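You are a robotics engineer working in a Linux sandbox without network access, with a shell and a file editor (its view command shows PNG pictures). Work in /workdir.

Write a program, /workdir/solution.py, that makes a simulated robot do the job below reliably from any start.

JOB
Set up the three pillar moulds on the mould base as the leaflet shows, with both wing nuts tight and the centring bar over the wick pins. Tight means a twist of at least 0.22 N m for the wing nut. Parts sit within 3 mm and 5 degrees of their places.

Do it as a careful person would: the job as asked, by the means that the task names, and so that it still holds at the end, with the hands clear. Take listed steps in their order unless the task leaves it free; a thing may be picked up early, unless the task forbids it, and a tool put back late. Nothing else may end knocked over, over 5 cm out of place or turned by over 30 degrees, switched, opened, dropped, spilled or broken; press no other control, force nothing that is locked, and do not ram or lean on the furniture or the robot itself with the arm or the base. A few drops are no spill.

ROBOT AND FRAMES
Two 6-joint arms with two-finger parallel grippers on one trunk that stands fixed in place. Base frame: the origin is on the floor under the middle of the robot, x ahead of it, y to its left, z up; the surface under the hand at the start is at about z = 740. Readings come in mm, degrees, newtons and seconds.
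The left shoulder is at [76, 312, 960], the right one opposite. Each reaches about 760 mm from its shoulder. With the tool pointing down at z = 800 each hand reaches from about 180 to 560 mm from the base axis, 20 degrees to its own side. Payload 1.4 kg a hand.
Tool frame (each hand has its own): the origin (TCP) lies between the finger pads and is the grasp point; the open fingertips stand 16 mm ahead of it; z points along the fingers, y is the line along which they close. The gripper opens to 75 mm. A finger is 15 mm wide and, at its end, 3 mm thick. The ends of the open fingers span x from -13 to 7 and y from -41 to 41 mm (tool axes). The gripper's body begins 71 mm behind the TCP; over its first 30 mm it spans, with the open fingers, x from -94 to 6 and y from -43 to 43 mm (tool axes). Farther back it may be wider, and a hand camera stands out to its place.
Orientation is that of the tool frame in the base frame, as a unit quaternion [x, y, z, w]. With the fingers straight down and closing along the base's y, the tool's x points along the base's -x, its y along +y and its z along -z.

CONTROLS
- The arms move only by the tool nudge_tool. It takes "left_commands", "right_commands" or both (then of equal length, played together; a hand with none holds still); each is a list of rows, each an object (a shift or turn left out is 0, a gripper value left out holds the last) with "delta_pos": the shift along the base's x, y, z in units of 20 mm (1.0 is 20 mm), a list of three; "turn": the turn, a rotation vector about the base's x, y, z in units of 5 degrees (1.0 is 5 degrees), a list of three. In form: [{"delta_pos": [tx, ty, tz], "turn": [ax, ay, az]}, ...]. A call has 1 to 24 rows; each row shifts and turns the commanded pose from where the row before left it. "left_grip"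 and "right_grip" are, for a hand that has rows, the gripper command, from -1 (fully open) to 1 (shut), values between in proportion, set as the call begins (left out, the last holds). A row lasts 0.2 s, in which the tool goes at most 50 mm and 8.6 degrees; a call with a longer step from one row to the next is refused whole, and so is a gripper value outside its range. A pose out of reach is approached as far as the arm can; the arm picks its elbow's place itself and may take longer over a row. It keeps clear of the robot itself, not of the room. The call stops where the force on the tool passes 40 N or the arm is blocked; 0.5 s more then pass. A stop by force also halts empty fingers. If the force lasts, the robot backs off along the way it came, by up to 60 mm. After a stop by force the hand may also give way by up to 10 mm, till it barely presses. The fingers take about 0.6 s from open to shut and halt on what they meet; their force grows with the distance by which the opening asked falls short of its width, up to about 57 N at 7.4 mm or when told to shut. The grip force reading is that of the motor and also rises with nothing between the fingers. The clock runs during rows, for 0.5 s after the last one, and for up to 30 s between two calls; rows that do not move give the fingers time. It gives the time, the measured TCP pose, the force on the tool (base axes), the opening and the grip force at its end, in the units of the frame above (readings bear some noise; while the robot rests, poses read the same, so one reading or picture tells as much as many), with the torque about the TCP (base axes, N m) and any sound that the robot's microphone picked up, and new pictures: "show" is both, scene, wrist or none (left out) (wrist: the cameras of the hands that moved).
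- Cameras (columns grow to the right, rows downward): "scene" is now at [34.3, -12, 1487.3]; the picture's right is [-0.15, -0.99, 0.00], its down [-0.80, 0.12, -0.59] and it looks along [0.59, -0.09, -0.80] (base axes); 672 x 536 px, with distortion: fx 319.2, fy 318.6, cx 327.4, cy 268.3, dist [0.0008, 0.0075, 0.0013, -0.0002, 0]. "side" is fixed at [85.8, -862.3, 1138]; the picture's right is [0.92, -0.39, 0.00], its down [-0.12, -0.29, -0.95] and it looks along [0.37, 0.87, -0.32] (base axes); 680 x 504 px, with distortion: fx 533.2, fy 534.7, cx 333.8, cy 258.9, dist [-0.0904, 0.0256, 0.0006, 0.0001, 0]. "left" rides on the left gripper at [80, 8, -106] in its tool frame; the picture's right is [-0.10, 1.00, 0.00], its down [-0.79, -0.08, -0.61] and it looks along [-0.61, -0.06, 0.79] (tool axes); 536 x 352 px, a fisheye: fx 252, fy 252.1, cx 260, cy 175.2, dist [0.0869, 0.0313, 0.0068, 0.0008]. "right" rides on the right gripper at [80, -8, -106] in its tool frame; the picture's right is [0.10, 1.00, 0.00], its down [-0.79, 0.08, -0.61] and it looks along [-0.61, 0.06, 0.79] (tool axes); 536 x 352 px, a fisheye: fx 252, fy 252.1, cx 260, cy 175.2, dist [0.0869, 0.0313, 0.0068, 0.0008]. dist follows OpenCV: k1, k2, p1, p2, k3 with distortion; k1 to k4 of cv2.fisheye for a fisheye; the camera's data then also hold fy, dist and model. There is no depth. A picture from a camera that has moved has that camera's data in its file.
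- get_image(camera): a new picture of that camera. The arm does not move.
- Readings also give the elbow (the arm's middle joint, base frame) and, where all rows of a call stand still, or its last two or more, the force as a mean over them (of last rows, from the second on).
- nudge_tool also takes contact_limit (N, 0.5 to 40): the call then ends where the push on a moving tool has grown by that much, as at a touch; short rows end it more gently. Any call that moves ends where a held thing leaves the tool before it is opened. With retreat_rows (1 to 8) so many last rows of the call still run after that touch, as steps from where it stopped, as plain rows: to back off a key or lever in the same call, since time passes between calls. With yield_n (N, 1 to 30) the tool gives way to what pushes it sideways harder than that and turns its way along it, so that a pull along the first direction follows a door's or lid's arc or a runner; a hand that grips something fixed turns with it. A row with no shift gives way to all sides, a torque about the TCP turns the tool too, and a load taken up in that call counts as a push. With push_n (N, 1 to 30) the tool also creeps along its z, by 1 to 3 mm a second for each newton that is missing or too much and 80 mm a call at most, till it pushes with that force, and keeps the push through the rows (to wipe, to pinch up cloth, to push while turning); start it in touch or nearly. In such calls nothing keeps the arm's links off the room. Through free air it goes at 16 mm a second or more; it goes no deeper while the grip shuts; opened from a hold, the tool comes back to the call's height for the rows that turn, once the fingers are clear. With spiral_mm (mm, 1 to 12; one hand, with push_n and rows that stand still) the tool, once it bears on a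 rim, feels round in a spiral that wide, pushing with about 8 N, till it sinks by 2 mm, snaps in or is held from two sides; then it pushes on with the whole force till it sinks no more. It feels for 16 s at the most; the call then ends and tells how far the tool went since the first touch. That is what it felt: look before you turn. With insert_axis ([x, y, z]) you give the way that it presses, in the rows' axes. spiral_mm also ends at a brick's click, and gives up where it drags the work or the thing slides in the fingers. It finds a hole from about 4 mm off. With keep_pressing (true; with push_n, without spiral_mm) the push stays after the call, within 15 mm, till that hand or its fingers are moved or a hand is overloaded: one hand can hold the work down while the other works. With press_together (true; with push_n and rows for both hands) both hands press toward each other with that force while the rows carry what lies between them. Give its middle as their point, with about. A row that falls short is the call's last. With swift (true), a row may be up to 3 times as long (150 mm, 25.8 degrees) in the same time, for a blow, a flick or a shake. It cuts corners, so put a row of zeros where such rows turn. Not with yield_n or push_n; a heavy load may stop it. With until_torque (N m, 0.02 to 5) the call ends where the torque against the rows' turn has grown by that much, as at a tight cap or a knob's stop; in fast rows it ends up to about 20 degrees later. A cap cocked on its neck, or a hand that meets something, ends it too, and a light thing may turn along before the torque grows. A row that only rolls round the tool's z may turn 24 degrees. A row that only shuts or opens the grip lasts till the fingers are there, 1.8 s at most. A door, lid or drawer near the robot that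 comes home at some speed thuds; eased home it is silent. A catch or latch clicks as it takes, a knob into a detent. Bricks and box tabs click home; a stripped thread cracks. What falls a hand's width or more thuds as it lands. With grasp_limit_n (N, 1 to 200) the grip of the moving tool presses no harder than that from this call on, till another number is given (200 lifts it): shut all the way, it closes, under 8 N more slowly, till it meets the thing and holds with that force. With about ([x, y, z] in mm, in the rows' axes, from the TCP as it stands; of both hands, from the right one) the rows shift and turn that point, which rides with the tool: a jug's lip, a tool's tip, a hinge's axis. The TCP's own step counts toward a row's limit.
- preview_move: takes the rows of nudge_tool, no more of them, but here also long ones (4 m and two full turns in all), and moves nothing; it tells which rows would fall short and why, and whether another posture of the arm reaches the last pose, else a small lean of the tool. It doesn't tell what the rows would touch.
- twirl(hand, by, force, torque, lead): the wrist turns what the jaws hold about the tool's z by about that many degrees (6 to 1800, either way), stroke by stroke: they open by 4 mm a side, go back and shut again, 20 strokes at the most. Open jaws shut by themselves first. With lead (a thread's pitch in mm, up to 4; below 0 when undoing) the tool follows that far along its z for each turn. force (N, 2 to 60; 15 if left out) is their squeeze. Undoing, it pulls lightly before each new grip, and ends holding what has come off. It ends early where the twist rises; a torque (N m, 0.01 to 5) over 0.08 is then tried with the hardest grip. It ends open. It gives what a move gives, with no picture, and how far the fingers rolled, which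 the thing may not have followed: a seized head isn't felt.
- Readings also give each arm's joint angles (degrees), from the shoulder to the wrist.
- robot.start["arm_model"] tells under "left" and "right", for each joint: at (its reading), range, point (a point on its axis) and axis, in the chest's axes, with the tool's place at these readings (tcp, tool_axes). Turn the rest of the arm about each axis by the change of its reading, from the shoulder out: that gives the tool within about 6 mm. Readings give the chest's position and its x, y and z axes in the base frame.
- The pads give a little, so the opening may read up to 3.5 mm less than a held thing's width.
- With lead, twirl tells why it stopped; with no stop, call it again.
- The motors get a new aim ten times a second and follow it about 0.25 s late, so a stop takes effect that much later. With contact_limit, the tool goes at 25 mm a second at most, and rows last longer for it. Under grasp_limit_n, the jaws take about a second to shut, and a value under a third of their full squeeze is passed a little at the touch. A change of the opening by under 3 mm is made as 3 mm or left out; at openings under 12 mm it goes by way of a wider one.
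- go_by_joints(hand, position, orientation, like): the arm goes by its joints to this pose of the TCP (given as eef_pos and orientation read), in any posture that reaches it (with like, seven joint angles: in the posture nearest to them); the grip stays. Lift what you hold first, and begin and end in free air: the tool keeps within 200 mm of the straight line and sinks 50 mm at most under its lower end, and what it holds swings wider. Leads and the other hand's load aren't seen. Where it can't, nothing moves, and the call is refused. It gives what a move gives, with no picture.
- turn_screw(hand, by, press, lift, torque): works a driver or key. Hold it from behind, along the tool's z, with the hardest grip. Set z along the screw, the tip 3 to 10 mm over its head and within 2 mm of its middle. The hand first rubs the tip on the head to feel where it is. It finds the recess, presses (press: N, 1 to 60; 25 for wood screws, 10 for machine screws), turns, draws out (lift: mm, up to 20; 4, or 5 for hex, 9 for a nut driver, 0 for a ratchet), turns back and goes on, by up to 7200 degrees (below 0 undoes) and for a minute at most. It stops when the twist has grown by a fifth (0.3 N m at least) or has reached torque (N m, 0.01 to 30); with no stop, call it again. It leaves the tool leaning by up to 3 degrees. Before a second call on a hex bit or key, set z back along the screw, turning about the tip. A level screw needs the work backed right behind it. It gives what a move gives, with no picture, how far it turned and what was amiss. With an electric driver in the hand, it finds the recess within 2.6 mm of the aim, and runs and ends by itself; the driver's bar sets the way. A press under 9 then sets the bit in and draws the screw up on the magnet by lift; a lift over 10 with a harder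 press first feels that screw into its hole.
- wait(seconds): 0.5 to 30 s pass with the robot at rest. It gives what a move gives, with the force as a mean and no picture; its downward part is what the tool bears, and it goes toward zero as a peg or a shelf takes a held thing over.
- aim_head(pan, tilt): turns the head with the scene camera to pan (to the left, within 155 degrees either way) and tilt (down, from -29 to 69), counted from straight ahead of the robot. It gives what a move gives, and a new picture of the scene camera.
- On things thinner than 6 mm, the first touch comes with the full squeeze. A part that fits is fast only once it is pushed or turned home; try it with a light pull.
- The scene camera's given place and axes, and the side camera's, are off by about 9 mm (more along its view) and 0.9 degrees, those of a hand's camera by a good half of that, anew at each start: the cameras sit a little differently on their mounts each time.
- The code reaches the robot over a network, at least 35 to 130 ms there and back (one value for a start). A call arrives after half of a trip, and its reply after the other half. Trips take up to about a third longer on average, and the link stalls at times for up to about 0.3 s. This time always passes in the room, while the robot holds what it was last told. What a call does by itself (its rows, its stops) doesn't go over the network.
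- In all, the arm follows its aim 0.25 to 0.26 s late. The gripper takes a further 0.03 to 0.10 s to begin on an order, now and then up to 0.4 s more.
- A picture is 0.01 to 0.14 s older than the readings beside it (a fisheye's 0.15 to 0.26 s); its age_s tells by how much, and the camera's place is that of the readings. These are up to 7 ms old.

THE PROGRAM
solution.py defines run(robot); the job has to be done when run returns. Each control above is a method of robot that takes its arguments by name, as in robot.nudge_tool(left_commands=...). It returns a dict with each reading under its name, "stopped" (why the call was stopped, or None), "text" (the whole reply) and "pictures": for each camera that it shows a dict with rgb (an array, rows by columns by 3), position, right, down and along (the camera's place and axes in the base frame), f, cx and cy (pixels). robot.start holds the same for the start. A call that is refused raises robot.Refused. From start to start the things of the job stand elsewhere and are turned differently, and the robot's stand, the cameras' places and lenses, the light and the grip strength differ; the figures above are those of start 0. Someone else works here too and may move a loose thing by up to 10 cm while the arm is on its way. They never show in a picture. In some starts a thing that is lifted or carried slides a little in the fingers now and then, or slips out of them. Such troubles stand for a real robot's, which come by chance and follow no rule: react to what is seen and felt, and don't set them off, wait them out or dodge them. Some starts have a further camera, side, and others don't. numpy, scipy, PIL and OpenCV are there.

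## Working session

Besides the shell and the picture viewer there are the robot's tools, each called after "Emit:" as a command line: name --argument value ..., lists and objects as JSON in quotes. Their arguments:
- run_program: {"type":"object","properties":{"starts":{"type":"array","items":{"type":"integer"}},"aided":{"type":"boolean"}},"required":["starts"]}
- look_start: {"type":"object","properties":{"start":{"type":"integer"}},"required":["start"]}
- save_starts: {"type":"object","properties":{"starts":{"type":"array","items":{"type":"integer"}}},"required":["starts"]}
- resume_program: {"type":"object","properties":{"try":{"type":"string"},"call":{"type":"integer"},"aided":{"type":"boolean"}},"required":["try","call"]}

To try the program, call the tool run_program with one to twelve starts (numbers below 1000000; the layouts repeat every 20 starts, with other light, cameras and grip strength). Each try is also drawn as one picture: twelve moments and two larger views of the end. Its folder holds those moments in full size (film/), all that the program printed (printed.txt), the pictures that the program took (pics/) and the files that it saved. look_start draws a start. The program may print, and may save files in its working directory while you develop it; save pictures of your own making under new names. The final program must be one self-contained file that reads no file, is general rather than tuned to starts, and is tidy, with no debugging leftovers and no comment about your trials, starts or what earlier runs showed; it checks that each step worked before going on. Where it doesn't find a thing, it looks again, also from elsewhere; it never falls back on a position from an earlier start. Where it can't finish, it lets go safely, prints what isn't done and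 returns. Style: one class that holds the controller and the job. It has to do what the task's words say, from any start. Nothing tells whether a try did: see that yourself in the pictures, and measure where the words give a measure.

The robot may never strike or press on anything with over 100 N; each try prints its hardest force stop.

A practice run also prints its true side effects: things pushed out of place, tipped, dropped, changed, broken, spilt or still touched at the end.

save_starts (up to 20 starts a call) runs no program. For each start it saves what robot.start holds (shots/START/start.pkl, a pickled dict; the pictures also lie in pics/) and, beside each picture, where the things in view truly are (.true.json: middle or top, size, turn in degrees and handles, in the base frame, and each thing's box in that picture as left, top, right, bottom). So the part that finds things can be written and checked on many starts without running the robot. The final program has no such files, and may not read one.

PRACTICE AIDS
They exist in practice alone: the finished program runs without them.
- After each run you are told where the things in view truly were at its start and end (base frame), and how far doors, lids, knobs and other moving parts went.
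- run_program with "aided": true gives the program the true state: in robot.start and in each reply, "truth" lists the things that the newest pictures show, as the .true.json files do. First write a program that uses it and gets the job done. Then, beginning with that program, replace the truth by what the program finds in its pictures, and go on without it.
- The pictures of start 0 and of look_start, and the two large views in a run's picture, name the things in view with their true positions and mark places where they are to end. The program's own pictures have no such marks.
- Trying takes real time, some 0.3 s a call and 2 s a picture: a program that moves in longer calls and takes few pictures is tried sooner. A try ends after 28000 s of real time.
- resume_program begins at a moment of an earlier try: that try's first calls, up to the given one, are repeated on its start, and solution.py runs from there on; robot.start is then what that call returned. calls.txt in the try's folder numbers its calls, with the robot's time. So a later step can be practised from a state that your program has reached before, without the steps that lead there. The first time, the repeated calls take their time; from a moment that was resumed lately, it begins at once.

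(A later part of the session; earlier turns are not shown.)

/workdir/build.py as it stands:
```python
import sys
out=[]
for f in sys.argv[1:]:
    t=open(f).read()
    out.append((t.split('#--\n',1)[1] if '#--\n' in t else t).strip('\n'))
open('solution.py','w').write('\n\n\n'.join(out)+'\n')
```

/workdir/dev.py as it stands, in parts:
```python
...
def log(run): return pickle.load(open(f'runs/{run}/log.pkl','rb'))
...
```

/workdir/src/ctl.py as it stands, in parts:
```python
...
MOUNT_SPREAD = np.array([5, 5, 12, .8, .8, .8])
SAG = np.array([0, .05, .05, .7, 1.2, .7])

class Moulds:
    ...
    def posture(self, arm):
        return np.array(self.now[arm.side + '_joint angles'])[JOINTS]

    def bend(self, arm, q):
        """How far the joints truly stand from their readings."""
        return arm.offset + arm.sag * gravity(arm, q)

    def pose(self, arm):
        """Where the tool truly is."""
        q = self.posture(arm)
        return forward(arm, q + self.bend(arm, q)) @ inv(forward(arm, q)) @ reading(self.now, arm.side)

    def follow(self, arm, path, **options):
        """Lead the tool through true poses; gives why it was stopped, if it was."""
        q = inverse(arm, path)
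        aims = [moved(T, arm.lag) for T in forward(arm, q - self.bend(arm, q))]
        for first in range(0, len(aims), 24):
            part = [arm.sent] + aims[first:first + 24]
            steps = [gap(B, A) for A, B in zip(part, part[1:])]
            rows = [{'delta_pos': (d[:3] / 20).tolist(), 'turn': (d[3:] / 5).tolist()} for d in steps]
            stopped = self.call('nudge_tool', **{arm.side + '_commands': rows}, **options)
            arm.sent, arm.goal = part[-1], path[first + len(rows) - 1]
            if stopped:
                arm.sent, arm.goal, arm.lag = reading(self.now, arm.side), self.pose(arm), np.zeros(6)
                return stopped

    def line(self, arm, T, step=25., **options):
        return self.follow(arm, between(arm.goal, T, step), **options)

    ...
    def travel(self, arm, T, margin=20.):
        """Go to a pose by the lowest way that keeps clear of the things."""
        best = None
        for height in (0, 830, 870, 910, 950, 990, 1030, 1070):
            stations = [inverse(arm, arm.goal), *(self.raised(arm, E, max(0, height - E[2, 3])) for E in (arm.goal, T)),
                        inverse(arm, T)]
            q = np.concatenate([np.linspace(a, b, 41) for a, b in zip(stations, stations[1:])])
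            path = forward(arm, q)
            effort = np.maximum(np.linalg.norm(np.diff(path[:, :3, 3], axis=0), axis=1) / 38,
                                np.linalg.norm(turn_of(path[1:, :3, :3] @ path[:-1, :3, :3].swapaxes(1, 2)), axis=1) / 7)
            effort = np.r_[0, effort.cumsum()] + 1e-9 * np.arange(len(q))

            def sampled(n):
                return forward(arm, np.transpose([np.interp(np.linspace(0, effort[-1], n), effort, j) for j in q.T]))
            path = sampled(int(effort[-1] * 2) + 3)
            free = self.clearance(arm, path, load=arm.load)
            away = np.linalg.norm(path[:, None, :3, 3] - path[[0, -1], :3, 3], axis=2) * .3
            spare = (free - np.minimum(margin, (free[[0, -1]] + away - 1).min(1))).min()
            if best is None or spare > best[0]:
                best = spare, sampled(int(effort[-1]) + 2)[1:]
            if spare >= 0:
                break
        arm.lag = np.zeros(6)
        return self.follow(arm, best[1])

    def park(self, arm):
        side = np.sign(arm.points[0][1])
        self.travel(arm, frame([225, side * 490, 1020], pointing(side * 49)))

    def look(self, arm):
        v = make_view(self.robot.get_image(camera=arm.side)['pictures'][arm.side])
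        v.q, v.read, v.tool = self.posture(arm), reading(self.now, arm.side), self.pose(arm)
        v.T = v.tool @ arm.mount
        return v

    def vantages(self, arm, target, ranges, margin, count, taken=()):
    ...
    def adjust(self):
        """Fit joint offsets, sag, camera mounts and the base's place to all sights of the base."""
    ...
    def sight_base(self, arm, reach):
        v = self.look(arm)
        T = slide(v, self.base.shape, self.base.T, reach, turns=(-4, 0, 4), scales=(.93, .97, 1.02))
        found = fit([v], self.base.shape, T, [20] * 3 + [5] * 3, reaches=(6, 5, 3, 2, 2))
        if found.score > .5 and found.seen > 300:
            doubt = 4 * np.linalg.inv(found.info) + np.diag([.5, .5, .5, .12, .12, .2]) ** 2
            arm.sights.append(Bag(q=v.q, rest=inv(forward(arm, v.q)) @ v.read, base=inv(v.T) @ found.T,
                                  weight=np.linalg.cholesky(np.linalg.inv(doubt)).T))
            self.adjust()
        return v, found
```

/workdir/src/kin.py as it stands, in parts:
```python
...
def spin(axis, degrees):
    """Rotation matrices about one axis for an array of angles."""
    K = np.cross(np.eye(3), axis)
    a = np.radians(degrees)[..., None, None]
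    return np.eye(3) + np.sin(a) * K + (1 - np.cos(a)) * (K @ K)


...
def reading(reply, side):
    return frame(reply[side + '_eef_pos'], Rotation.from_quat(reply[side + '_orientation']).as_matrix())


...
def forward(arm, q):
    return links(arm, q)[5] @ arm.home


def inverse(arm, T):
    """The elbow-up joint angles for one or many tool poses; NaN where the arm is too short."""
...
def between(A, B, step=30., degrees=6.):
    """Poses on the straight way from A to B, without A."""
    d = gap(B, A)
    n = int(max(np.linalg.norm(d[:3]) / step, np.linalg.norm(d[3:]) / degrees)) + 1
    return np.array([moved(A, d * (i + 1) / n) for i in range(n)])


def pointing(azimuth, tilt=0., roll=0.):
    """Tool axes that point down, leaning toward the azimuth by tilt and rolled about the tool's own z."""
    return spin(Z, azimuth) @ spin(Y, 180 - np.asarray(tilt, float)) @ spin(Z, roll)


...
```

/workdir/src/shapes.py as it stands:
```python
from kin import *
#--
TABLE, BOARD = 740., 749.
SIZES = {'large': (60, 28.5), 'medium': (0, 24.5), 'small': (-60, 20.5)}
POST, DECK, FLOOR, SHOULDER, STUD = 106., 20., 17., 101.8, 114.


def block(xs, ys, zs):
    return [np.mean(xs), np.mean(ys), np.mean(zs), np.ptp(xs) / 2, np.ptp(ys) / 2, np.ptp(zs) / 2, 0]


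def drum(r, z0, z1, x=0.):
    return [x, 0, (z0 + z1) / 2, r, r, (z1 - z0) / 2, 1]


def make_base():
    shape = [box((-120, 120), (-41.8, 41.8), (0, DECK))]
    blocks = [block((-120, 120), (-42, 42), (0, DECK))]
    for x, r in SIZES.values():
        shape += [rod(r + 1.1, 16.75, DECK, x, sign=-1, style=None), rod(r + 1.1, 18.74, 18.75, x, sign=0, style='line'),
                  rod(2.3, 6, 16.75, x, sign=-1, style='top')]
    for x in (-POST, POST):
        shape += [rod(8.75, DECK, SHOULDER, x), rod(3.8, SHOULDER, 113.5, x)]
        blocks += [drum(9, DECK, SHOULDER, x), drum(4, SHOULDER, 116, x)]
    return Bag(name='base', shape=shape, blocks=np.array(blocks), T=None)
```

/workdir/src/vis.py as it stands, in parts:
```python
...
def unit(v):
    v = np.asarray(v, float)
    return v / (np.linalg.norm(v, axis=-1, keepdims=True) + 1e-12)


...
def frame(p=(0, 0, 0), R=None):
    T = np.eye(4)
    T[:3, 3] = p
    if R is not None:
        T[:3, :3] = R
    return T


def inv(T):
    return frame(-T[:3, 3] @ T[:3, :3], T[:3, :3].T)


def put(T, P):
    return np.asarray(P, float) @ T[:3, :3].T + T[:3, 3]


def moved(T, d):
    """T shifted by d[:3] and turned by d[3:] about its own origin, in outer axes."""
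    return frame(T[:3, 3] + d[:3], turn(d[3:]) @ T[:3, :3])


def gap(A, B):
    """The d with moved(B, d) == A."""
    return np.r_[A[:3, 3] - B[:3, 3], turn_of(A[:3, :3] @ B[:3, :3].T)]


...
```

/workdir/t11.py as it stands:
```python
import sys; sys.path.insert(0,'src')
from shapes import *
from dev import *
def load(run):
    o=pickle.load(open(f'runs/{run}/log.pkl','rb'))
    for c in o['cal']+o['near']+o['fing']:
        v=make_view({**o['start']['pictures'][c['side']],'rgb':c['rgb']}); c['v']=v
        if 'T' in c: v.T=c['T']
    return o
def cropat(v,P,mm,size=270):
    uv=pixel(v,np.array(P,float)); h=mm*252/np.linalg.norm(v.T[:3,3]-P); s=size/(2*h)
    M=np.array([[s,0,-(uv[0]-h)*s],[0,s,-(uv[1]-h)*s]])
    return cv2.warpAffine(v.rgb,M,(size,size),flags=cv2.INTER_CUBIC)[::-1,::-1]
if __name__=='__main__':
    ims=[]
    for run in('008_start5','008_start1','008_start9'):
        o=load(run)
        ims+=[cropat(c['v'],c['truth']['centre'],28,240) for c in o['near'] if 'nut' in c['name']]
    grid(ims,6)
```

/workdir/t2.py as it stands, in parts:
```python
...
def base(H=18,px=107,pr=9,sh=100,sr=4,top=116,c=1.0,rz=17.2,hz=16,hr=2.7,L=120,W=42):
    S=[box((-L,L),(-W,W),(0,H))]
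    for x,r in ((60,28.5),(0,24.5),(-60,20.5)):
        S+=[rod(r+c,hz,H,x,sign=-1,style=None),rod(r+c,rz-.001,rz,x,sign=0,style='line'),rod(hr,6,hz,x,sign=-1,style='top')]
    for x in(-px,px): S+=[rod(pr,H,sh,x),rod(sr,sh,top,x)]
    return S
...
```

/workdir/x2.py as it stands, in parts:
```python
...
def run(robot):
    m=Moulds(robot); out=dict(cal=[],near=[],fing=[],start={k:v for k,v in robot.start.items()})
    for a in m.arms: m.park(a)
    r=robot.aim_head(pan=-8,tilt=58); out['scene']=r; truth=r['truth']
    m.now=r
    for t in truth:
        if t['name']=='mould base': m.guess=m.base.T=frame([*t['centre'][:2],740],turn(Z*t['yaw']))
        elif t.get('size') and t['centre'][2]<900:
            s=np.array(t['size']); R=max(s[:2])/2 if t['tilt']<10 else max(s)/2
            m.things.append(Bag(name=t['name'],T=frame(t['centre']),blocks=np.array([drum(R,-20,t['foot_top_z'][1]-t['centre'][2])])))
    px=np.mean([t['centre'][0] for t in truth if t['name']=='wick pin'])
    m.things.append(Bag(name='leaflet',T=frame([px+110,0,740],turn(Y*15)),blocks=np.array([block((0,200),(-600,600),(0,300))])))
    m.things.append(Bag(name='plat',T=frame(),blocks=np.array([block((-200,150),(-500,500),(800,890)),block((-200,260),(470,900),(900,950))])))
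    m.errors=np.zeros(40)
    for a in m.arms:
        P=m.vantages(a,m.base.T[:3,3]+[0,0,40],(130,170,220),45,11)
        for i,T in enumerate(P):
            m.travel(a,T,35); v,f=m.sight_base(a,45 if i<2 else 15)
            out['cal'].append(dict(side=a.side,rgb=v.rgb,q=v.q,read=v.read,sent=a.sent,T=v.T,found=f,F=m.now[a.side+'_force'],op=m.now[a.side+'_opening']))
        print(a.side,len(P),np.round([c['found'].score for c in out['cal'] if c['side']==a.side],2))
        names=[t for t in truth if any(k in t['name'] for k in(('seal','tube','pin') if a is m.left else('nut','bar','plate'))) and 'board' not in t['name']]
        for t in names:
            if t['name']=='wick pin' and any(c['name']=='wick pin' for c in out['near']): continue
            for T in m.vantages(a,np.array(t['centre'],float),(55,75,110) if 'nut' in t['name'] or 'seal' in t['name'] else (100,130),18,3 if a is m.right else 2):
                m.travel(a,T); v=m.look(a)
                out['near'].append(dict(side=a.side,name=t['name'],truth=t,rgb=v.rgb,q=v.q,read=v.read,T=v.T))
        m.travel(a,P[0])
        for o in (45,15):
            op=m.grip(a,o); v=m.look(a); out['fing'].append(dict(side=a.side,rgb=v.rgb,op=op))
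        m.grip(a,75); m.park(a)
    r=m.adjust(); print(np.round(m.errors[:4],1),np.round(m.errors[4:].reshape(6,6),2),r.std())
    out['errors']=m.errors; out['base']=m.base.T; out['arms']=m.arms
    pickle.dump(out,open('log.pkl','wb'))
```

```bash
cd /workdir; python - <<'E'
import re
s=open('src/ctl.py').read()
s=s.replace('''        aims = [moved(T, arm.lag) for T in forward(arm, q - self.bend(arm, q))]
''','''        aims = [arm.sent]
        for T in forward(arm, q - self.bend(arm, q)):
            aims += list(between(aims[-1], moved(T, arm.lag), 49, 8.5))
        aims = aims[1:] + aims[-1:] * rest
''').replace("def follow(self, arm, path, **options):","def follow(self, arm, path, rest=2, **options):")
s=s.replace("arm.sent, arm.goal = part[-1], path[first + len(rows) - 1]","arm.sent, arm.goal = part[-1], path[-1]")
s=s.replace('''        side = np.sign(arm.points[0][1])
        self.travel(arm, frame([225, side * 490, 1020], pointing(side * 49)))
''','''        R = pointing(0 if arm is self.left else -60)
        self.travel(arm, frame(arm.points[0] * [1, 1, 0] - R[:, 0] * 115 + Z * 1015, R))

    def fold(self, arm):
        """Draw the hand in toward its shoulder, so that it swings clear of the furniture at the side."""
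        T = arm.goal
        inward = (arm.points[0] - put(T @ inv(arm.home), arm.wrist)) * [1, 1, 0]
        if T[2, 3] > 990:
            self.line(arm, frame(inward - unit(inward) * 159) @ T, rest=0)
''')
s=s.replace("            self.adjust()\n","            self.adjust()\n            arm.goal = self.pose(arm)\n")
s=s.replace("        return self.follow(arm, best[1])","        return self.follow(arm, best[1], rest=3)")
open('src/ctl.py','w').write(s)
s=open('x2.py').read()
s=s.replace("for a in m.arms: m.park(a)","m.fold(m.left)\n    for a in m.arms: m.park(a)")
s=s.replace("block((-200,260),(470,900),(900,950))","block((-200,px-150),(py+350,1200),(700,1500))").replace("    m.things.append(Bag(name='leaflet'","    py=np.mean([t['centre'][1] for t in truth if t['name']=='wick pin'])\n    m.things.append(Bag(name='leaflet'")
s=s.replace("(130,170,220),45,11)","(100,130,170) if np.linalg.norm(m.base.T[:2,3]-a.points[0][:2])<600 else (130,170,220),40,12)")
s=s.replace("for i,T in enumerate(P):\n            m.travel(a,T,35);","for i,T in enumerate(P):\n            m.travel(a,T,35); ")
s=s.replace("18,3 if a is m.right else 2","18,3 if 'nut' in t['name'] else 2")
s=s.replace("print(np.round(m.errors[:4],1),np.round(m.errors[4:].reshape(6,6),2),r.std())","print(np.round(m.errors[:4],1),r.std())")
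open('x2.py','w').write(s)
E
python build.py src/vis.py src/kin.py src/shapes.py src/ctl.py x2.py; python fake.py 9; rm -f log.pkl
```

```text
left 12 [0.11 0.26 0.4  0.11 0.09 0.12 0.15 0.34 0.14 0.1  0.08 0.2 ]
right 12 [0.3  0.12 0.09 0.08 0.09 0.13 0.08 0.14 0.05 0.1  0.1  0.15]
[0. 0. 0. 0.] 0.0
68 calls 5.90104341506958
```

Emit:
run_program --starts '[9,12,7,16]' --aided true

```text
start 9: the program ran to its end; ended at 255 s after 128 calls; force stops 0; side effects: none; picture: runs/009_start9/film.png
truly, at the start (base frame, mm): mould base middle [441.0, -280.0, 798.0], turned -178.0 degrees; small seal middle [323.0, 9.0, 753.0], turned 71.0 degrees; wick pin middle [552.0, 124.0, 814.0], turned -90.0 degrees; small mould tube middle [578.0, 214.0, 757.0], turned -7.0 degrees; medium seal middle [355.0, -60.0, 754.0], turned -3.0 degrees; wick pin middle [552.0, 54.0, 814.0], turned -90.0 degrees; medium mould tube middle [483.0, 161.0, 789.0], turned 13.0 degrees; large seal middle [367.0, 164.0, 755.0], turned -47.0 degrees; wick pin middle [551.0, -15.0, 814.0], turned -90.0 degrees; large mould tube middle [459.0, 57.0, 789.0], turned 24.0 degrees; clamp plate middle [460.0, -521.0, 761.0], turned 0.0 degrees; centring bar middle [420.0, -662.0, 756.0], turned 105.0 degrees; wing nut middle [319.0, -454.0, 748.0], turned -63.0 degrees; wing nut middle [367.0, -390.0, 754.0], turned 105.0 degrees; black bag middle [190.0, 665.0, 949.0], its own corners [[58.0, 470.0, 948.0], [322.0, 470.0, 951.0], [322.0, 870.0, 948.0], [58.0, 870.0, 948.0]], 100% lying open; clamp board middle [460.0, -495.0, 749.0], turned -90.0 degrees
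truly, at the end (base frame, mm): mould base middle [441.0, -280.0, 798.0], turned -178.0 degrees; small seal middle [323.0, 9.0, 753.0], turned 71.0 degrees; wick pin middle [552.0, 124.0, 814.0], turned -90.0 degrees; small mould tube middle [578.0, 214.0, 757.0], turned -7.0 degrees; medium seal middle [355.0, -60.0, 754.0], turned -3.0 degrees; wick pin middle [552.0, 54.0, 814.0], turned -90.0 degrees; medium mould tube middle [483.0, 161.0, 789.0], turned 13.0 degrees; large seal middle [367.0, 164.0, 755.0], turned -47.0 degrees; wick pin middle [551.0, -15.0, 814.0], turned -90.0 degrees; large mould tube middle [459.0, 57.0, 789.0], turned 24.0 degrees; clamp plate middle [460.0, -521.0, 761.0], turned 0.0 degrees; centring bar middle [420.0, -662.0, 756.0], turned 105.0 degrees; wing nut middle [319.0, -454.0, 748.0], turned -63.0 degrees; wing nut middle [367.0, -390.0, 754.0], turned 105.0 degrees; black bag middle [190.0, 665.0, 949.0], its own corners [[58.0, 470.0, 948.0], [322.0, 470.0, 951.0], [322.0, 870.0, 948.0], [58.0, 870.0, 948.0]], 100% lying open; clamp board middle [460.0, -495.0, 749.0], turned -90.0 degrees
left 12 [0.75 0.79 0.81 0.78 0.82 0.79 0.77 0.81 0.74 0.72 0.78 0.66]
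right 12 [0.8  0.74 0.8  0.81 0.76 0.85 0.82 0.83 0.74 0.8  0.94 0.82]
[-3.3 -8.3 -0.2 -1.4] 0.8493233814304527

start 12: the program ran to its end; ended at 182 s after 128 calls; force stops 0; side effects: none; picture: runs/009_start12/film.png
truly, at the start (base frame, mm): mould base middle [482.0, -173.0, 798.0], turned 16.0 degrees; small seal middle [448.0, 230.0, 752.0], turned 133.0 degrees; wick pin middle [557.0, 169.0, 814.0], turned -93.0 degrees; small mould tube middle [414.0, 108.0, 789.0], turned 171.0 degrees; medium seal middle [331.0, 67.0, 755.0], turned 146.0 degrees; wick pin middle [553.0, 99.0, 814.0], turned -93.0 degrees; medium mould tube middle [665.0, 138.0, 761.0], turned 103.0 degrees; large seal middle [364.0, 193.0, 755.0], turned 38.0 degrees; wick pin middle [548.0, 30.0, 814.0], turned -93.0 degrees; large mould tube middle [474.0, 103.0, 789.0], turned -93.0 degrees; clamp plate middle [460.0, -471.0, 761.0], turned 0.0 degrees; centring bar middle [420.0, -614.0, 746.0], turned -161.0 degrees; wing nut middle [372.0, -347.0, 755.0], turned -79.0 degrees; wing nut middle [604.0, -365.0, 746.0], turned -78.0 degrees; black bag middle [190.0, 716.0, 949.0], its own corners [[58.0, 520.0, 948.0], [321.0, 520.0, 951.0], [321.0, 920.0, 948.0], [58.0, 920.0, 948.0]], 100% lying open; candle pack middle [-90.0, 610.0, 989.0], turned 1.0 degrees
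truly, at the end (base frame, mm): mould base middle [482.0, -173.0, 798.0], turned 16.0 degrees; small seal middle [448.0, 230.0, 752.0], turned 133.0 degrees; wick pin middle [557.0, 169.0, 814.0], turned -93.0 degrees; small mould tube middle [455.0, 94.0, 789.0], turned 177.0 degrees; medium seal middle [331.0, 67.0, 755.0], turned 146.0 degrees; wick pin middle [553.0, 99.0, 814.0], turned -93.0 degrees; medium mould tube middle [665.0, 138.0, 761.0], turned 103.0 degrees; large seal middle [364.0, 193.0, 755.0], turned 38.0 degrees; wick pin middle [548.0, 30.0, 814.0], turned -93.0 degrees; large mould tube middle [500.0, 92.0, 789.0], turned -81.0 degrees; clamp plate middle [460.0, -471.0, 761.0], turned 0.0 degrees; centring bar middle [420.0, -614.0, 746.0], turned -161.0 degrees; wing nut middle [372.0, -347.0, 755.0], turned -79.0 degrees; wing nut middle [604.0, -365.0, 746.0], turned -78.0 degrees; seal board middle [462.0, 105.0, 755.0], turned -93.0 degrees; clamp board middle [460.0, -445.0, 749.0], turned -90.0 degrees
left 12 [0.73 0.68 0.7  0.71 0.7  0.7  0.71 0.68 0.67 0.68 0.67 0.68]
right 12 [0.79 0.82 0.56 0.8  0.72 0.74 0.66 0.75 0.65 0.75 0.77 0.77]
[ 3.8 23.9 -0.7  3.6] 1.3410436120001465

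start 7: the program ran to its end; ended at 250 s after 122 calls; force stops 0; side effects: none; picture: runs/009_start7/film.png
truly, at the start (base frame, mm): mould base middle [376.0, -114.0, 798.0], turned -149.0 degrees; small seal middle [497.0, 216.0, 753.0], turned -98.0 degrees; wick pin middle [451.0, 224.0, 814.0], turned -90.0 degrees; small mould tube middle [279.0, -17.0, 757.0], turned -180.0 degrees; medium seal middle [498.0, 91.0, 753.0], turned -96.0 degrees; wick pin middle [451.0, 154.0, 814.0], turned -90.0 degrees; medium mould tube middle [376.0, 334.0, 761.0], turned 176.0 degrees; large seal middle [281.0, 152.0, 755.0], turned 91.0 degrees; wick pin middle [451.0, 85.0, 814.0], turned -90.0 degrees; large mould tube middle [367.0, 195.0, 789.0], turned 89.0 degrees; clamp plate middle [360.0, -421.0, 761.0], turned 0.0 degrees; centring bar middle [404.0, -539.0, 752.0], turned 94.0 degrees; wing nut middle [287.0, -341.0, 755.0], turned -5.0 degrees; wing nut middle [406.0, -290.0, 755.0], turned 45.0 degrees; black bag middle [90.0, 766.0, 949.0], its own corners [[-42.0, 570.0, 948.0], [221.0, 570.0, 951.0], [221.0, 970.0, 948.0], [-42.0, 970.0, 948.0]], 100% lying open; clamp board middle [360.0, -395.0, 749.0], turned -90.0 degrees
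truly, at the end (base frame, mm): mould base middle [376.0, -114.0, 798.0], turned -149.0 degrees; small seal middle [497.0, 216.0, 753.0], turned -98.0 degrees; wick pin middle [450.0, 225.0, 814.0], turned -90.0 degrees; small mould tube middle [279.0, -17.0, 757.0], turned -180.0 degrees; medium seal middle [497.0, 91.0, 753.0], turned -97.0 degrees; wick pin middle [450.0, 157.0, 814.0], turned -91.0 degrees; medium mould tube middle [376.0, 334.0, 761.0], turned 176.0 degrees; large seal middle [281.0, 152.0, 755.0], turned 91.0 degrees; wick pin middle [450.0, 88.0, 814.0], turned -99.0 degrees; large mould tube middle [367.0, 195.0, 789.0], turned 89.0 degrees; clamp plate middle [360.0, -421.0, 761.0], turned 0.0 degrees; centring bar middle [404.0, -539.0, 752.0], turned 94.0 degrees; wing nut middle [287.0, -341.0, 755.0], turned -5.0 degrees; wing nut middle [406.0, -290.0, 755.0], turned 45.0 degrees; seal board middle [360.0, 155.0, 755.0], turned -90.0 degrees; clamp board middle [360.0, -395.0, 749.0], turned -90.0 degrees
left 12 [0.81 0.82 0.79 0.85 0.78 0.81 0.76 0.78 0.75 0.77 0.81 0.79]
right 12 [0.73 0.78 0.7  0.76 0.77 0.7  0.77 0.69 0.67 0.82 0.74 0.76]
[ -2.4 -16.5  -1.6  -2.4] 1.1993328236599903

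start 16: the program ran to its end; ended at 208 s after 125 calls; force stops 0; side effects: none; picture: runs/009_start16/film.png
truly, at the start (base frame, mm): mould base middle [351.0, -32.0, 798.0], turned 103.0 degrees; small seal middle [276.0, 212.0, 754.0], turned 89.0 degrees; wick pin middle [501.0, 324.0, 814.0], turned -90.0 degrees; small mould tube middle [458.0, 410.0, 757.0], turned -177.0 degrees; medium seal middle [276.0, 147.0, 754.0], turned -78.0 degrees; wick pin middle [501.0, 254.0, 814.0], turned -90.0 degrees; medium mould tube middle [407.0, 193.0, 789.0], turned -15.0 degrees; large seal middle [305.0, 370.0, 754.0], turned 118.0 degrees; wick pin middle [501.0, 185.0, 814.0], turned -90.0 degrees; large mould tube middle [605.0, 313.0, 765.0], turned 85.0 degrees; clamp plate middle [410.0, -321.0, 761.0], turned 0.0 degrees; centring bar middle [346.0, -445.0, 746.0], turned 25.0 degrees; wing nut middle [491.0, -243.0, 755.0], turned 65.0 degrees; wing nut middle [483.0, -175.0, 750.0], turned -131.0 degrees; seal board middle [410.0, 255.0, 755.0], turned -90.0 degrees; clamp board middle [410.0, -295.0, 749.0], turned -90.0 degrees
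truly, at the end (base frame, mm): mould base middle [351.0, -32.0, 798.0], turned 103.0 degrees; small seal middle [276.0, 212.0, 754.0], turned 89.0 degrees; wick pin middle [501.0, 324.0, 814.0], turned -90.0 degrees; small mould tube middle [458.0, 410.0, 757.0], turned -177.0 degrees; medium seal middle [276.0, 147.0, 754.0], turned -78.0 degrees; wick pin middle [501.0, 254.0, 814.0], turned -90.0 degrees; medium mould tube middle [407.0, 193.0, 789.0], turned -15.0 degrees; large seal middle [305.0, 370.0, 754.0], turned 118.0 degrees; wick pin middle [501.0, 185.0, 814.0], turned -90.0 degrees; large mould tube middle [605.0, 313.0, 765.0], turned 85.0 degrees; clamp plate middle [561.0, -199.0, 754.0], turned -63.0 degrees; centring bar middle [346.0, -445.0, 746.0], turned 25.0 degrees; wing nut middle [591.0, -187.0, 746.0], turned 18.0 degrees; wing nut middle [543.0, -143.0, 747.0], turned -65.0 degrees; clamp board middle [420.0, -284.0, 749.0], turned -91.0 degrees; mould leaflet middle [732.0, -107.0, 873.0], turned -88.0 degrees
left 12 [0.74 0.82 0.83 0.77 0.64 0.67 0.8  0.8  0.82 0.76 0.79 0.73]
right 12 [0.8  0.8  0.8  0.81 0.81 0.81 0.81 0.81 0.78 0.82 0.81 0.7 ]
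[-1.5 -2.9 -0.4 -1.1] 0.8775241019958818
```

```bash
cd /workdir; python - <<'E'
from t11 import *
np.set_printoptions(precision=0,suppress=True,linewidth=170)
for r in ('12','7','16'):
    o=pickle.load(open(f'runs/009_start{r}/log.pkl','rb')); print(r)
    for c in o['cal'][:4]+o['cal'][11:15]+o['cal'][-1:]: print(c['side'][0],c['read'][:3,3],gap(c['read'],c['sent']),c['q'])
E
```

```text
12
l [417. -39. 897.] [-25.  89.  -5.   0.  -0.  -0.] [43. 32. 86. 31. 88. -5.]
l [416.  46. 883.] [-24.  84.  -1.  -1.   0.   1.] [  25.   17.  143.  -33.   49. -117.]
l [416.  55. 882.] [-78.  82. -88. -12. -35.   0.] [  24.   17.  144.  -32.   48. -118.]
l [408.  59. 885.] [  29.  206. -102.  -42.   -4.  -18.] [  24.   20.  150.  -51.   48. -118.]
l [441.  58. 904.] [  87.  202.   14. -113.  115.   37.] [ 22.  37. 147. -90.  46. -93.]
r [ 460. -158.  886.] [ 7. -6.  0. -0. -0.  2.] [20. 46. 61. 72. 90. -3.]
r [ 479. -177.  945.] [12. -4. -3.  1.  1.  2.] [  22.   33.   70.   76.   90. -112.]
r [ 398. -169.  930.] [12. -3. -1. -1.  1.  2.] [ 38.   2. 125.  30. 112. -95.]
r [ 451. -181.  955.] [ 1. -0.  6. -1.  0. -1.] [ 12.  30.  72.  82.  90. 115.]
7
l [359. -64. 882.] [-3. 32. -2. -0. -0.  0.] [51. 42. 70. 52. 90. -2.]
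l [408.  35. 896.] [-0. 31. -6. -0.  0.  0.] [  26.   23.  103.   40.   46. -115.]
l [375. -28. 938.] [-2. 32. -3. -1.  0. -0.] [ 46.  34.  69.  71.  76. -99.]
l [316.  -0. 856.] [-0. 31. -5.  0.  0. -0.] [ 57.   9. 142. -13.  93. -86.]
l [286. -69. 916.] [-1. 30. -8.  0.  0. -0.] [ 63.  23.  93.  52. 115. 103.]
r [ 407. -113.  885.] [17.  0.  1.  0. -0.  4.] [29. 38. 75. 66. 90. -5.]
r [ 389. -191.  929.] [18. -2. -2. -0. -2.  3.] [  11.    3.  116.   50.   61. -115.]
r [ 371. -115.  914.] [19. -1.  1. -1. -0.  5.] [  42.    7.  116.   43.   99. -101.]
r [327. -62. 933.] [19. -2. -1. -3.  1.  4.] [ 48.   2. 116.  46. 118. 108.]
16
l [352. -52. 883.] [ -0. -18.  -2.  -0.  -0.   0.] [50. 58. 40. 81. 90.  2.]
l [350. -50. 941.] [  0. -17.  -6.   0.   0.   0.] [  55.   40.   59.   82.   89. -108.]
l [364.  28. 925.] [ -0. -19.  -5.   0.  -0.  -0.] [  36.   15.  103.   47.   63. -104.]
l [294.  11. 921.] [  0. -18.  -4.  -0.   0.  -0.] [ 59.   1. 125.  25.  94. -80.]
l [348. -52. 949.] [ -1. -18.  -3.   0.  -0.  -0.] [ 45.  39.  60.  81.  89. 112.]
r [402. -26. 894.] [49.  4. 10.  1. -0.  8.] [ 40.  50.  52.  76.  90. -11.]
r [439. -27. 906.] [ 78.  42. -42. -11.  12. -74.] [ 38.  61.  29.  87.  89. -26.]
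r [439. -27. 906.] [129.  15. -40.  10.  16. -89.] [ 38.  61.  29.  87.  89. -25.]
r [316.   8. 867.] [ 51.  22. -58. -15.   3.  31.] [ 54.  22. 104.  38. 112.  68.]
```

```bash
cd /workdir; cat > x3.py <<'E'
def run(robot):
    m=Moulds(robot); a=m.left
    def prev(T):
        d=gap(T,a.sent)
        r=robot.preview_move(left_commands=[{'delta_pos':(d[:3]/20).tolist(),'turn':(d[3:]/5).tolist()}])
        return r['text'][:150].replace('\n',' ')
    for z,tilt,roll,r in ((1015,0,0,170),(1015,0,0,140),(1015,0,0,115),(1015,0,-37,170),(1015,0,-37,140),(1015,0,-90,190),(1015,0,-90,160),(1060,0,0,130)):
        R=pointing(30,tilt,roll); T=frame(a.points[0]*[1,1,0]+spin(Z,30)@X*r+Z*z,R)
        print(z,roll,r,inverse(a,T).round(),prev(T))
    m.fold(a); m.call('wait',seconds=.5); print(gap(reading(m.now,'left'),a.sent).round(1))
    real=m.call
    def call(name,**k):
        s=real(name,**k); print(s,[l for l in m.now['text'].split('\n') if not l.startswith(('left_','right_','chest','head','time'))],[k for k in m.now if not k.startswith(('left_','right_','chest','head','time'))]); return s
    m.call=call
    m.park(a); print(gap(reading(m.now,'left'),a.sent).round(1),m.posture(a),inverse(a,a.sent).round(1))
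    a=m.right; m.park(a); print(gap(reading(m.now,'right'),a.sent).round(1),m.posture(a),inverse(a,a.sent).round(1))
E
python build.py src/vis.py src/kin.py src/shapes.py src/ctl.py x3.py
```

```text
(no output)
```

Emit:
run_program --starts '[12]' --aided true

```text
start 12: the program ran to its end; ended at 7 s after 12 calls; force stops 0; side effects: none; picture: runs/010_start12/film.png
truly, at the start (base frame, mm): mould base middle [482.0, -173.0, 798.0], turned 16.0 degrees; small seal middle [448.0, 230.0, 752.0], turned 133.0 degrees; wick pin middle [557.0, 169.0, 814.0], turned -93.0 degrees; small mould tube middle [414.0, 108.0, 789.0], turned 171.0 degrees; medium seal middle [331.0, 67.0, 755.0], turned 146.0 degrees; wick pin middle [553.0, 99.0, 814.0], turned -93.0 degrees; medium mould tube middle [665.0, 138.0, 761.0], turned 103.0 degrees; large seal middle [364.0, 193.0, 755.0], turned 38.0 degrees; wick pin middle [548.0, 30.0, 814.0], turned -93.0 degrees; large mould tube middle [474.0, 103.0, 789.0], turned -93.0 degrees; clamp plate middle [460.0, -471.0, 761.0], turned 0.0 degrees; centring bar middle [420.0, -614.0, 746.0], turned -161.0 degrees; wing nut middle [372.0, -347.0, 755.0], turned -79.0 degrees; wing nut middle [604.0, -365.0, 746.0], turned -78.0 degrees; black bag middle [190.0, 716.0, 949.0], its own corners [[58.0, 520.0, 948.0], [321.0, 520.0, 951.0], [321.0, 920.0, 948.0], [58.0, 920.0, 948.0]], 100% lying open; candle pack middle [-90.0, 610.0, 989.0], turned 1.0 degrees
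truly, at the end (base frame, mm): mould base middle [482.0, -173.0, 798.0], turned 16.0 degrees; small seal middle [448.0, 230.0, 752.0], turned 133.0 degrees; wick pin middle [557.0, 169.0, 814.0], turned -93.0 degrees; small mould tube middle [414.0, 108.0, 789.0], turned 171.0 degrees; medium seal middle [331.0, 67.0, 755.0], turned 146.0 degrees; wick pin middle [553.0, 99.0, 814.0], turned -93.0 degrees; medium mould tube middle [665.0, 138.0, 761.0], turned 103.0 degrees; large seal middle [364.0, 193.0, 755.0], turned 38.0 degrees; wick pin middle [548.0, 30.0, 814.0], turned -93.0 degrees; large mould tube middle [474.0, 103.0, 789.0], turned -93.0 degrees; clamp plate middle [460.0, -471.0, 761.0], turned 0.0 degrees; centring bar middle [420.0, -614.0, 746.0], turned -161.0 degrees; wing nut middle [372.0, -347.0, 755.0], turned -79.0 degrees; wing nut middle [604.0, -365.0, 746.0], turned -78.0 degrees; candle pack middle [-90.0, 610.0, 989.0], turned 1.0 degrees; candle pack middle [-90.0, 609.0, 973.0], turned -1.0 degrees
1015 0 170 [-30. -12. 107.  85.  90.  -0.] every row is in reach
1015 0 140 [-30. -19. 112.  87.  90.  -0.] every row is in reach
1015 0 115 [-30. -24. 115.  89.  90.  -0.] left hand would fall short: row 1 (row 1: joint 4 at its end (1 is at the shoulder); short by 7.0 mm and 1.0 degrees; no clear posture reaches the las
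1015 -37 170 [-37. -14. 109.  85.  90.  30.] every row is in reach
1015 -37 140 [-39. -20. 113.  87.  90.  28.] every row is in reach
1015 -90 190 [-43. -16. 110.  86.  90.  77.] every row is in reach
1015 -90 160 [-45. -23. 114.  88.  90.  75.] every row is in reach
1060 0 130 [-30. -18. 101.  97.  90.  -0.] left hand would fall short: row 1 (row 1: joint 4 at its end (1 is at the shoulder); short by 80.0 mm and 17.0 degrees; no clear posture reaches the l
[ 1.1  0.9 -0.2  0.1 -0.1 -0.2]
None ['left hand out of reach, approached as far as the arm can: row 2 (row 2: joint 4 at its end (1 is at the shoulder); short by 31.0 mm and 0.0 degrees)', "left joints allow a turn about the tool's z of: [0.0, -90.0]"] ['stopped', 'text', 'left hand out of reach, approached as far as the arm can', "left joints allow a turn about the tool's z of", 'truth', 'pictures']
[-26.8  84.7  -4.8   0.3   0.4  -0.1] [-32.2 -24.6 116.6  87.9  90.2 -32.3] [  0.  -24.1 115.1  88.6  90.   -0. ]
None ['right hand out of reach, approached as far as the arm can: row 10 (row 10: joint 4 at its end (1 is at the shoulder); short by 9.0 mm and 2.0 degrees)', "right joints allow a turn about the tool's z of: [20.0, -30.0]"] ['stopped', 'text', 'right hand out of reach, approached as far as the arm can', "right joints allow a turn about the tool's z of", 'truth', 'pictures']
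[10.8 -4.4 -0.6 -0.7  0.3  2. ] [-56.3 -22.4 114.2  87.3  90.6   1.7] [-60.  -24.1 115.1  88.6  90.    0. ]
```

```bash
cd /workdir; python - <<'E'
s=open('src/ctl.py').read()
a=s.index("    def park(self, arm):"); b=s.index("    def look(self, arm):")
s=s[:a]+'''    def park(self, arm):
        self.travel(arm, forward(arm, [0 if arm is self.left else -60, *FOLDED, 0]))

    def fold(self, arm):
        """Draw the hand in toward its shoulder, so that it swings clear of the furniture at the side."""
        q = self.posture(arm)
        if arm.goal[2, 3] > 990:
            self.follow(arm, forward(arm, np.linspace(q, [q[0], *FOLDED, q[5]], 7)[1:]), rest=0)

'''+s[b:]
s=s.replace("SAG = np.array([0, .05, .05, .7, 1.2, .7])","SAG = np.array([0, .02, .02, .6, .6, .7])\nFOLDED = [-28, 123, 82, 90]")
s=s.replace('''            if stopped:
                arm.sent''','''            stopped = stopped or ('out of reach' if 'out of reach' in self.now['text'] else None)
            if stopped:
                arm.sent''')
open('src/ctl.py','w').write(s)
s=open('x2.py').read()
s=s.replace("    m.fold(m.left)","""    real=m.follow
    def follow(*a,**k):
        s=real(*a,**k)
        if s: print('STOP',m.now['time'],s,[l for l in m.now['text'].split('\\n') if 'reach' in l])
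        return s
    m.follow=follow
    m.fold(m.left)""")
open('x2.py','w').write(s)
E
python build.py src/vis.py src/kin.py src/shapes.py src/ctl.py x2.py; python fake.py 9; rm -f log.pkl
```

```text
left 12 [0.11 0.26 0.4  0.11 0.09 0.11 0.14 0.32 0.13 0.1  0.08 0.2 ]
right 12 [0.29 0.12 0.09 0.08 0.09 0.13 0.09 0.14 0.04 0.1  0.09 0.14]
[0. 0. 0. 0.] 0.0
68 calls 6.591707706451416
```

Emit:
run_program --starts '[29,12,7,16]' --aided true

```text
start 29: the program ran to its end; ended at 261 s after 121 calls; force stops 0; side effects: none; picture: runs/011_start29/film.png
truly, at the start (base frame, mm): mould base middle [441.0, -280.0, 798.0], turned -178.0 degrees; small seal middle [323.0, 9.0, 753.0], turned 71.0 degrees; wick pin middle [551.0, 124.0, 814.0], turned -90.0 degrees; small mould tube middle [578.0, 215.0, 757.0], turned -7.0 degrees; medium seal middle [355.0, -60.0, 754.0], turned -3.0 degrees; wick pin middle [551.0, 54.0, 814.0], turned -90.0 degrees; medium mould tube middle [483.0, 161.0, 789.0], turned 13.0 degrees; large seal middle [367.0, 164.0, 755.0], turned -46.0 degrees; wick pin middle [551.0, -15.0, 814.0], turned -90.0 degrees; large mould tube middle [459.0, 57.0, 789.0], turned 24.0 degrees; clamp plate middle [460.0, -521.0, 761.0], turned 0.0 degrees; centring bar middle [420.0, -662.0, 756.0], turned 105.0 degrees; wing nut middle [319.0, -454.0, 748.0], turned -63.0 degrees; wing nut middle [367.0, -390.0, 754.0], turned 105.0 degrees; black bag middle [190.0, 666.0, 949.0], its own corners [[58.0, 470.0, 948.0], [321.0, 470.0, 951.0], [321.0, 870.0, 948.0], [58.0, 870.0, 948.0]], 100% lying open; candle pack middle [-90.0, 560.0, 989.0], turned 1.0 degrees
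truly, at the end (base frame, mm): mould base middle [441.0, -280.0, 798.0], turned -178.0 degrees; small seal middle [323.0, 9.0, 753.0], turned 71.0 degrees; wick pin middle [551.0, 124.0, 814.0], turned -90.0 degrees; small mould tube middle [578.0, 215.0, 757.0], turned -7.0 degrees; medium seal middle [355.0, -60.0, 754.0], turned -3.0 degrees; wick pin middle [551.0, 54.0, 814.0], turned -90.0 degrees; medium mould tube middle [483.0, 161.0, 789.0], turned 13.0 degrees; large seal middle [367.0, 164.0, 755.0], turned -46.0 degrees; wick pin middle [551.0, -15.0, 814.0], turned -90.0 degrees; large mould tube middle [459.0, 57.0, 789.0], turned 24.0 degrees; clamp plate middle [460.0, -521.0, 761.0], turned 0.0 degrees; centring bar middle [420.0, -662.0, 756.0], turned 105.0 degrees; wing nut middle [319.0, -454.0, 748.0], turned -63.0 degrees; wing nut middle [367.0, -390.0, 754.0], turned 105.0 degrees; candle pack middle [-90.0, 559.0, 973.0], turned -1.0 degrees; candle pack middle [-90.0, 560.0, 989.0], turned 1.0 degrees
left 12 [0.72 0.72 0.78 0.73 0.79 0.76 0.73 0.78 0.72 0.69 0.75 0.63]
right 12 [0.81 0.8  0.86 0.77 0.79 0.78 0.75 0.74 0.85 0.84 0.8  0.83]
[-3.4 -6.  -0.2 -1.2] 0.811972812106718

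start 12: the program ran to its end; ended at 268 s after 121 calls; force stops 0; side effects: none; picture: runs/011_start12/film.png
truly, at the start (base frame, mm): mould base middle [482.0, -173.0, 798.0], turned 16.0 degrees; small seal middle [448.0, 230.0, 752.0], turned 133.0 degrees; wick pin middle [557.0, 169.0, 814.0], turned -93.0 degrees; small mould tube middle [414.0, 108.0, 789.0], turned 171.0 degrees; medium seal middle [331.0, 67.0, 755.0], turned 146.0 degrees; wick pin middle [553.0, 99.0, 814.0], turned -93.0 degrees; medium mould tube middle [665.0, 138.0, 761.0], turned 103.0 degrees; large seal middle [364.0, 193.0, 755.0], turned 38.0 degrees; wick pin middle [548.0, 30.0, 814.0], turned -93.0 degrees; large mould tube middle [474.0, 103.0, 789.0], turned -93.0 degrees; clamp plate middle [460.0, -471.0, 761.0], turned 0.0 degrees; centring bar middle [420.0, -614.0, 746.0], turned -161.0 degrees; wing nut middle [372.0, -347.0, 755.0], turned -79.0 degrees; wing nut middle [604.0, -365.0, 746.0], turned -78.0 degrees; black bag middle [190.0, 716.0, 949.0], its own corners [[58.0, 520.0, 948.0], [321.0, 520.0, 951.0], [321.0, 920.0, 948.0], [58.0, 920.0, 948.0]], 100% lying open; candle pack middle [-90.0, 610.0, 989.0], turned 1.0 degrees
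truly, at the end (base frame, mm): mould base middle [482.0, -173.0, 798.0], turned 16.0 degrees; small seal middle [448.0, 230.0, 752.0], turned 133.0 degrees; wick pin middle [557.0, 169.0, 814.0], turned -93.0 degrees; small mould tube middle [414.0, 108.0, 789.0], turned 171.0 degrees; medium seal middle [331.0, 67.0, 755.0], turned 146.0 degrees; wick pin middle [553.0, 99.0, 814.0], turned -93.0 degrees; medium mould tube middle [665.0, 138.0, 761.0], turned 103.0 degrees; large seal middle [364.0, 193.0, 755.0], turned 38.0 degrees; wick pin middle [548.0, 30.0, 814.0], turned -93.0 degrees; large mould tube middle [474.0, 103.0, 789.0], turned -93.0 degrees; clamp plate middle [460.0, -471.0, 761.0], turned 0.0 degrees; centring bar middle [420.0, -614.0, 746.0], turned -161.0 degrees; wing nut middle [372.0, -347.0, 755.0], turned -79.0 degrees; wing nut middle [604.0, -365.0, 746.0], turned -78.0 degrees; candle pack middle [-90.0, 609.0, 973.0], turned -1.0 degrees; candle pack middle [-89.0, 609.0, 956.0], turned -4.0 degrees
left 12 [0.78 0.75 0.84 0.62 0.84 0.78 0.8  0.78 0.71 0.82 0.62 0.74]
right 12 [0.75 0.76 0.84 0.79 0.76 0.74 0.67 0.72 0.67 0.8  0.77 0.68]
[ 8.1 15.3 -0.4  2.2] 1.2281655596079526

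start 7: the program ran to its end; ended at 245 s after 121 calls; force stops 0; side effects: none; picture: runs/011_start7/film.png
truly, at the start (base frame, mm): mould base middle [376.0, -114.0, 798.0], turned -149.0 degrees; small seal middle [497.0, 216.0, 753.0], turned -98.0 degrees; wick pin middle [451.0, 224.0, 814.0], turned -90.0 degrees; small mould tube middle [279.0, -17.0, 757.0], turned -180.0 degrees; medium seal middle [498.0, 91.0, 753.0], turned -96.0 degrees; wick pin middle [451.0, 154.0, 814.0], turned -90.0 degrees; medium mould tube middle [376.0, 334.0, 761.0], turned 176.0 degrees; large seal middle [281.0, 152.0, 755.0], turned 91.0 degrees; wick pin middle [451.0, 85.0, 814.0], turned -90.0 degrees; large mould tube middle [367.0, 195.0, 789.0], turned 89.0 degrees; clamp plate middle [360.0, -421.0, 761.0], turned 0.0 degrees; centring bar middle [404.0, -539.0, 752.0], turned 94.0 degrees; wing nut middle [287.0, -341.0, 755.0], turned -5.0 degrees; wing nut middle [406.0, -290.0, 755.0], turned 45.0 degrees; black bag middle [90.0, 766.0, 949.0], its own corners [[-42.0, 570.0, 948.0], [221.0, 570.0, 951.0], [221.0, 970.0, 948.0], [-42.0, 970.0, 948.0]], 100% lying open; clamp board middle [360.0, -395.0, 749.0], turned -90.0 degrees
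truly, at the end (base frame, mm): mould base middle [376.0, -114.0, 798.0], turned -149.0 degrees; small seal middle [497.0, 216.0, 753.0], turned -98.0 degrees; wick pin middle [451.0, 224.0, 814.0], turned -90.0 degrees; small mould tube middle [279.0, -17.0, 757.0], turned -180.0 degrees; medium seal middle [498.0, 91.0, 753.0], turned -96.0 degrees; wick pin middle [451.0, 154.0, 814.0], turned -90.0 degrees; medium mould tube middle [376.0, 334.0, 761.0], turned 176.0 degrees; large seal middle [281.0, 152.0, 755.0], turned 91.0 degrees; wick pin middle [451.0, 85.0, 814.0], turned -90.0 degrees; large mould tube middle [367.0, 195.0, 789.0], turned 89.0 degrees; clamp plate middle [360.0, -421.0, 761.0], turned 0.0 degrees; centring bar middle [404.0, -539.0, 752.0], turned 94.0 degrees; wing nut middle [287.0, -341.0, 755.0], turned -5.0 degrees; wing nut middle [406.0, -290.0, 755.0], turned 45.0 degrees; clamp board middle [360.0, -395.0, 749.0], turned -90.0 degrees; seal board middle [360.0, 155.0, 755.0], turned -90.0 degrees
left 12 [0.8  0.51 0.81 0.85 0.79 0.84 0.79 0.78 0.74 0.78 0.84 0.72]
STOP 117.0 out of reach ["left hand out of reach, approached as far as the arm can: row 21 (row 21: the arm would meet the robot's body; short by 17.0 mm and 0.0 degrees)"]
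right 12 [0.73 0.79 0.73 0.75 0.74 0.74 0.74 0.67 0.63 0.8  0.76 0.76]
STOP 218.2 out of reach ["right hand out of reach, approached as far as the arm can: row 5 (row 5: the arm would meet the robot's body; short by 4.0 mm and 6.0 degrees)"]
[ -1.7 -16.1  -1.   -2.5] 1.1885055248958252

start 16: the program ran to its end; ended at 245 s after 119 calls; force stops 0; side effects: none; picture: runs/011_start16/film.png
truly, at the start (base frame, mm): mould base middle [351.0, -32.0, 798.0], turned 103.0 degrees; small seal middle [276.0, 212.0, 754.0], turned 89.0 degrees; wick pin middle [501.0, 324.0, 814.0], turned -90.0 degrees; small mould tube middle [458.0, 410.0, 757.0], turned -177.0 degrees; medium seal middle [276.0, 147.0, 754.0], turned -78.0 degrees; wick pin middle [501.0, 254.0, 814.0], turned -90.0 degrees; medium mould tube middle [407.0, 193.0, 789.0], turned -15.0 degrees; large seal middle [305.0, 370.0, 754.0], turned 118.0 degrees; wick pin middle [501.0, 185.0, 814.0], turned -90.0 degrees; large mould tube middle [605.0, 313.0, 765.0], turned 85.0 degrees; clamp plate middle [410.0, -321.0, 761.0], turned 0.0 degrees; centring bar middle [346.0, -445.0, 746.0], turned 25.0 degrees; wing nut middle [491.0, -243.0, 755.0], turned 65.0 degrees; wing nut middle [483.0, -175.0, 750.0], turned -131.0 degrees; seal board middle [410.0, 255.0, 755.0], turned -90.0 degrees; clamp board middle [410.0, -295.0, 749.0], turned -90.0 degrees
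truly, at the end (base frame, mm): mould base middle [351.0, -32.0, 798.0], turned 103.0 degrees; small seal middle [276.0, 212.0, 754.0], turned 89.0 degrees; wick pin middle [501.0, 324.0, 814.0], turned -90.0 degrees; small mould tube middle [458.0, 410.0, 757.0], turned -177.0 degrees; medium seal middle [276.0, 147.0, 754.0], turned -78.0 degrees; wick pin middle [501.0, 254.0, 814.0], turned -90.0 degrees; medium mould tube middle [407.0, 193.0, 789.0], turned -15.0 degrees; large seal middle [305.0, 370.0, 754.0], turned 118.0 degrees; wick pin middle [501.0, 185.0, 814.0], turned -90.0 degrees; large mould tube middle [605.0, 313.0, 765.0], turned 85.0 degrees; clamp plate middle [410.0, -321.0, 761.0], turned 0.0 degrees; centring bar middle [346.0, -445.0, 746.0], turned 25.0 degrees; wing nut middle [491.0, -243.0, 755.0], turned 65.0 degrees; wing nut middle [483.0, -175.0, 750.0], turned -131.0 degrees; seal board middle [410.0, 255.0, 755.0], turned -90.0 degrees; clamp board middle [410.0, -295.0, 749.0], turned -90.0 degrees
left 12 [0.75 0.81 0.83 0.8  0.66 0.66 0.79 0.78 0.83 0.74 0.79 0.75]
right 12 [0.65 0.77 0.8  0.63 0.7  0.73 0.74 0.72 0.76 0.77 0.77 0.77]
[ 2.4 -1.5 -2.2 -0.4] 1.0036998506279102
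```

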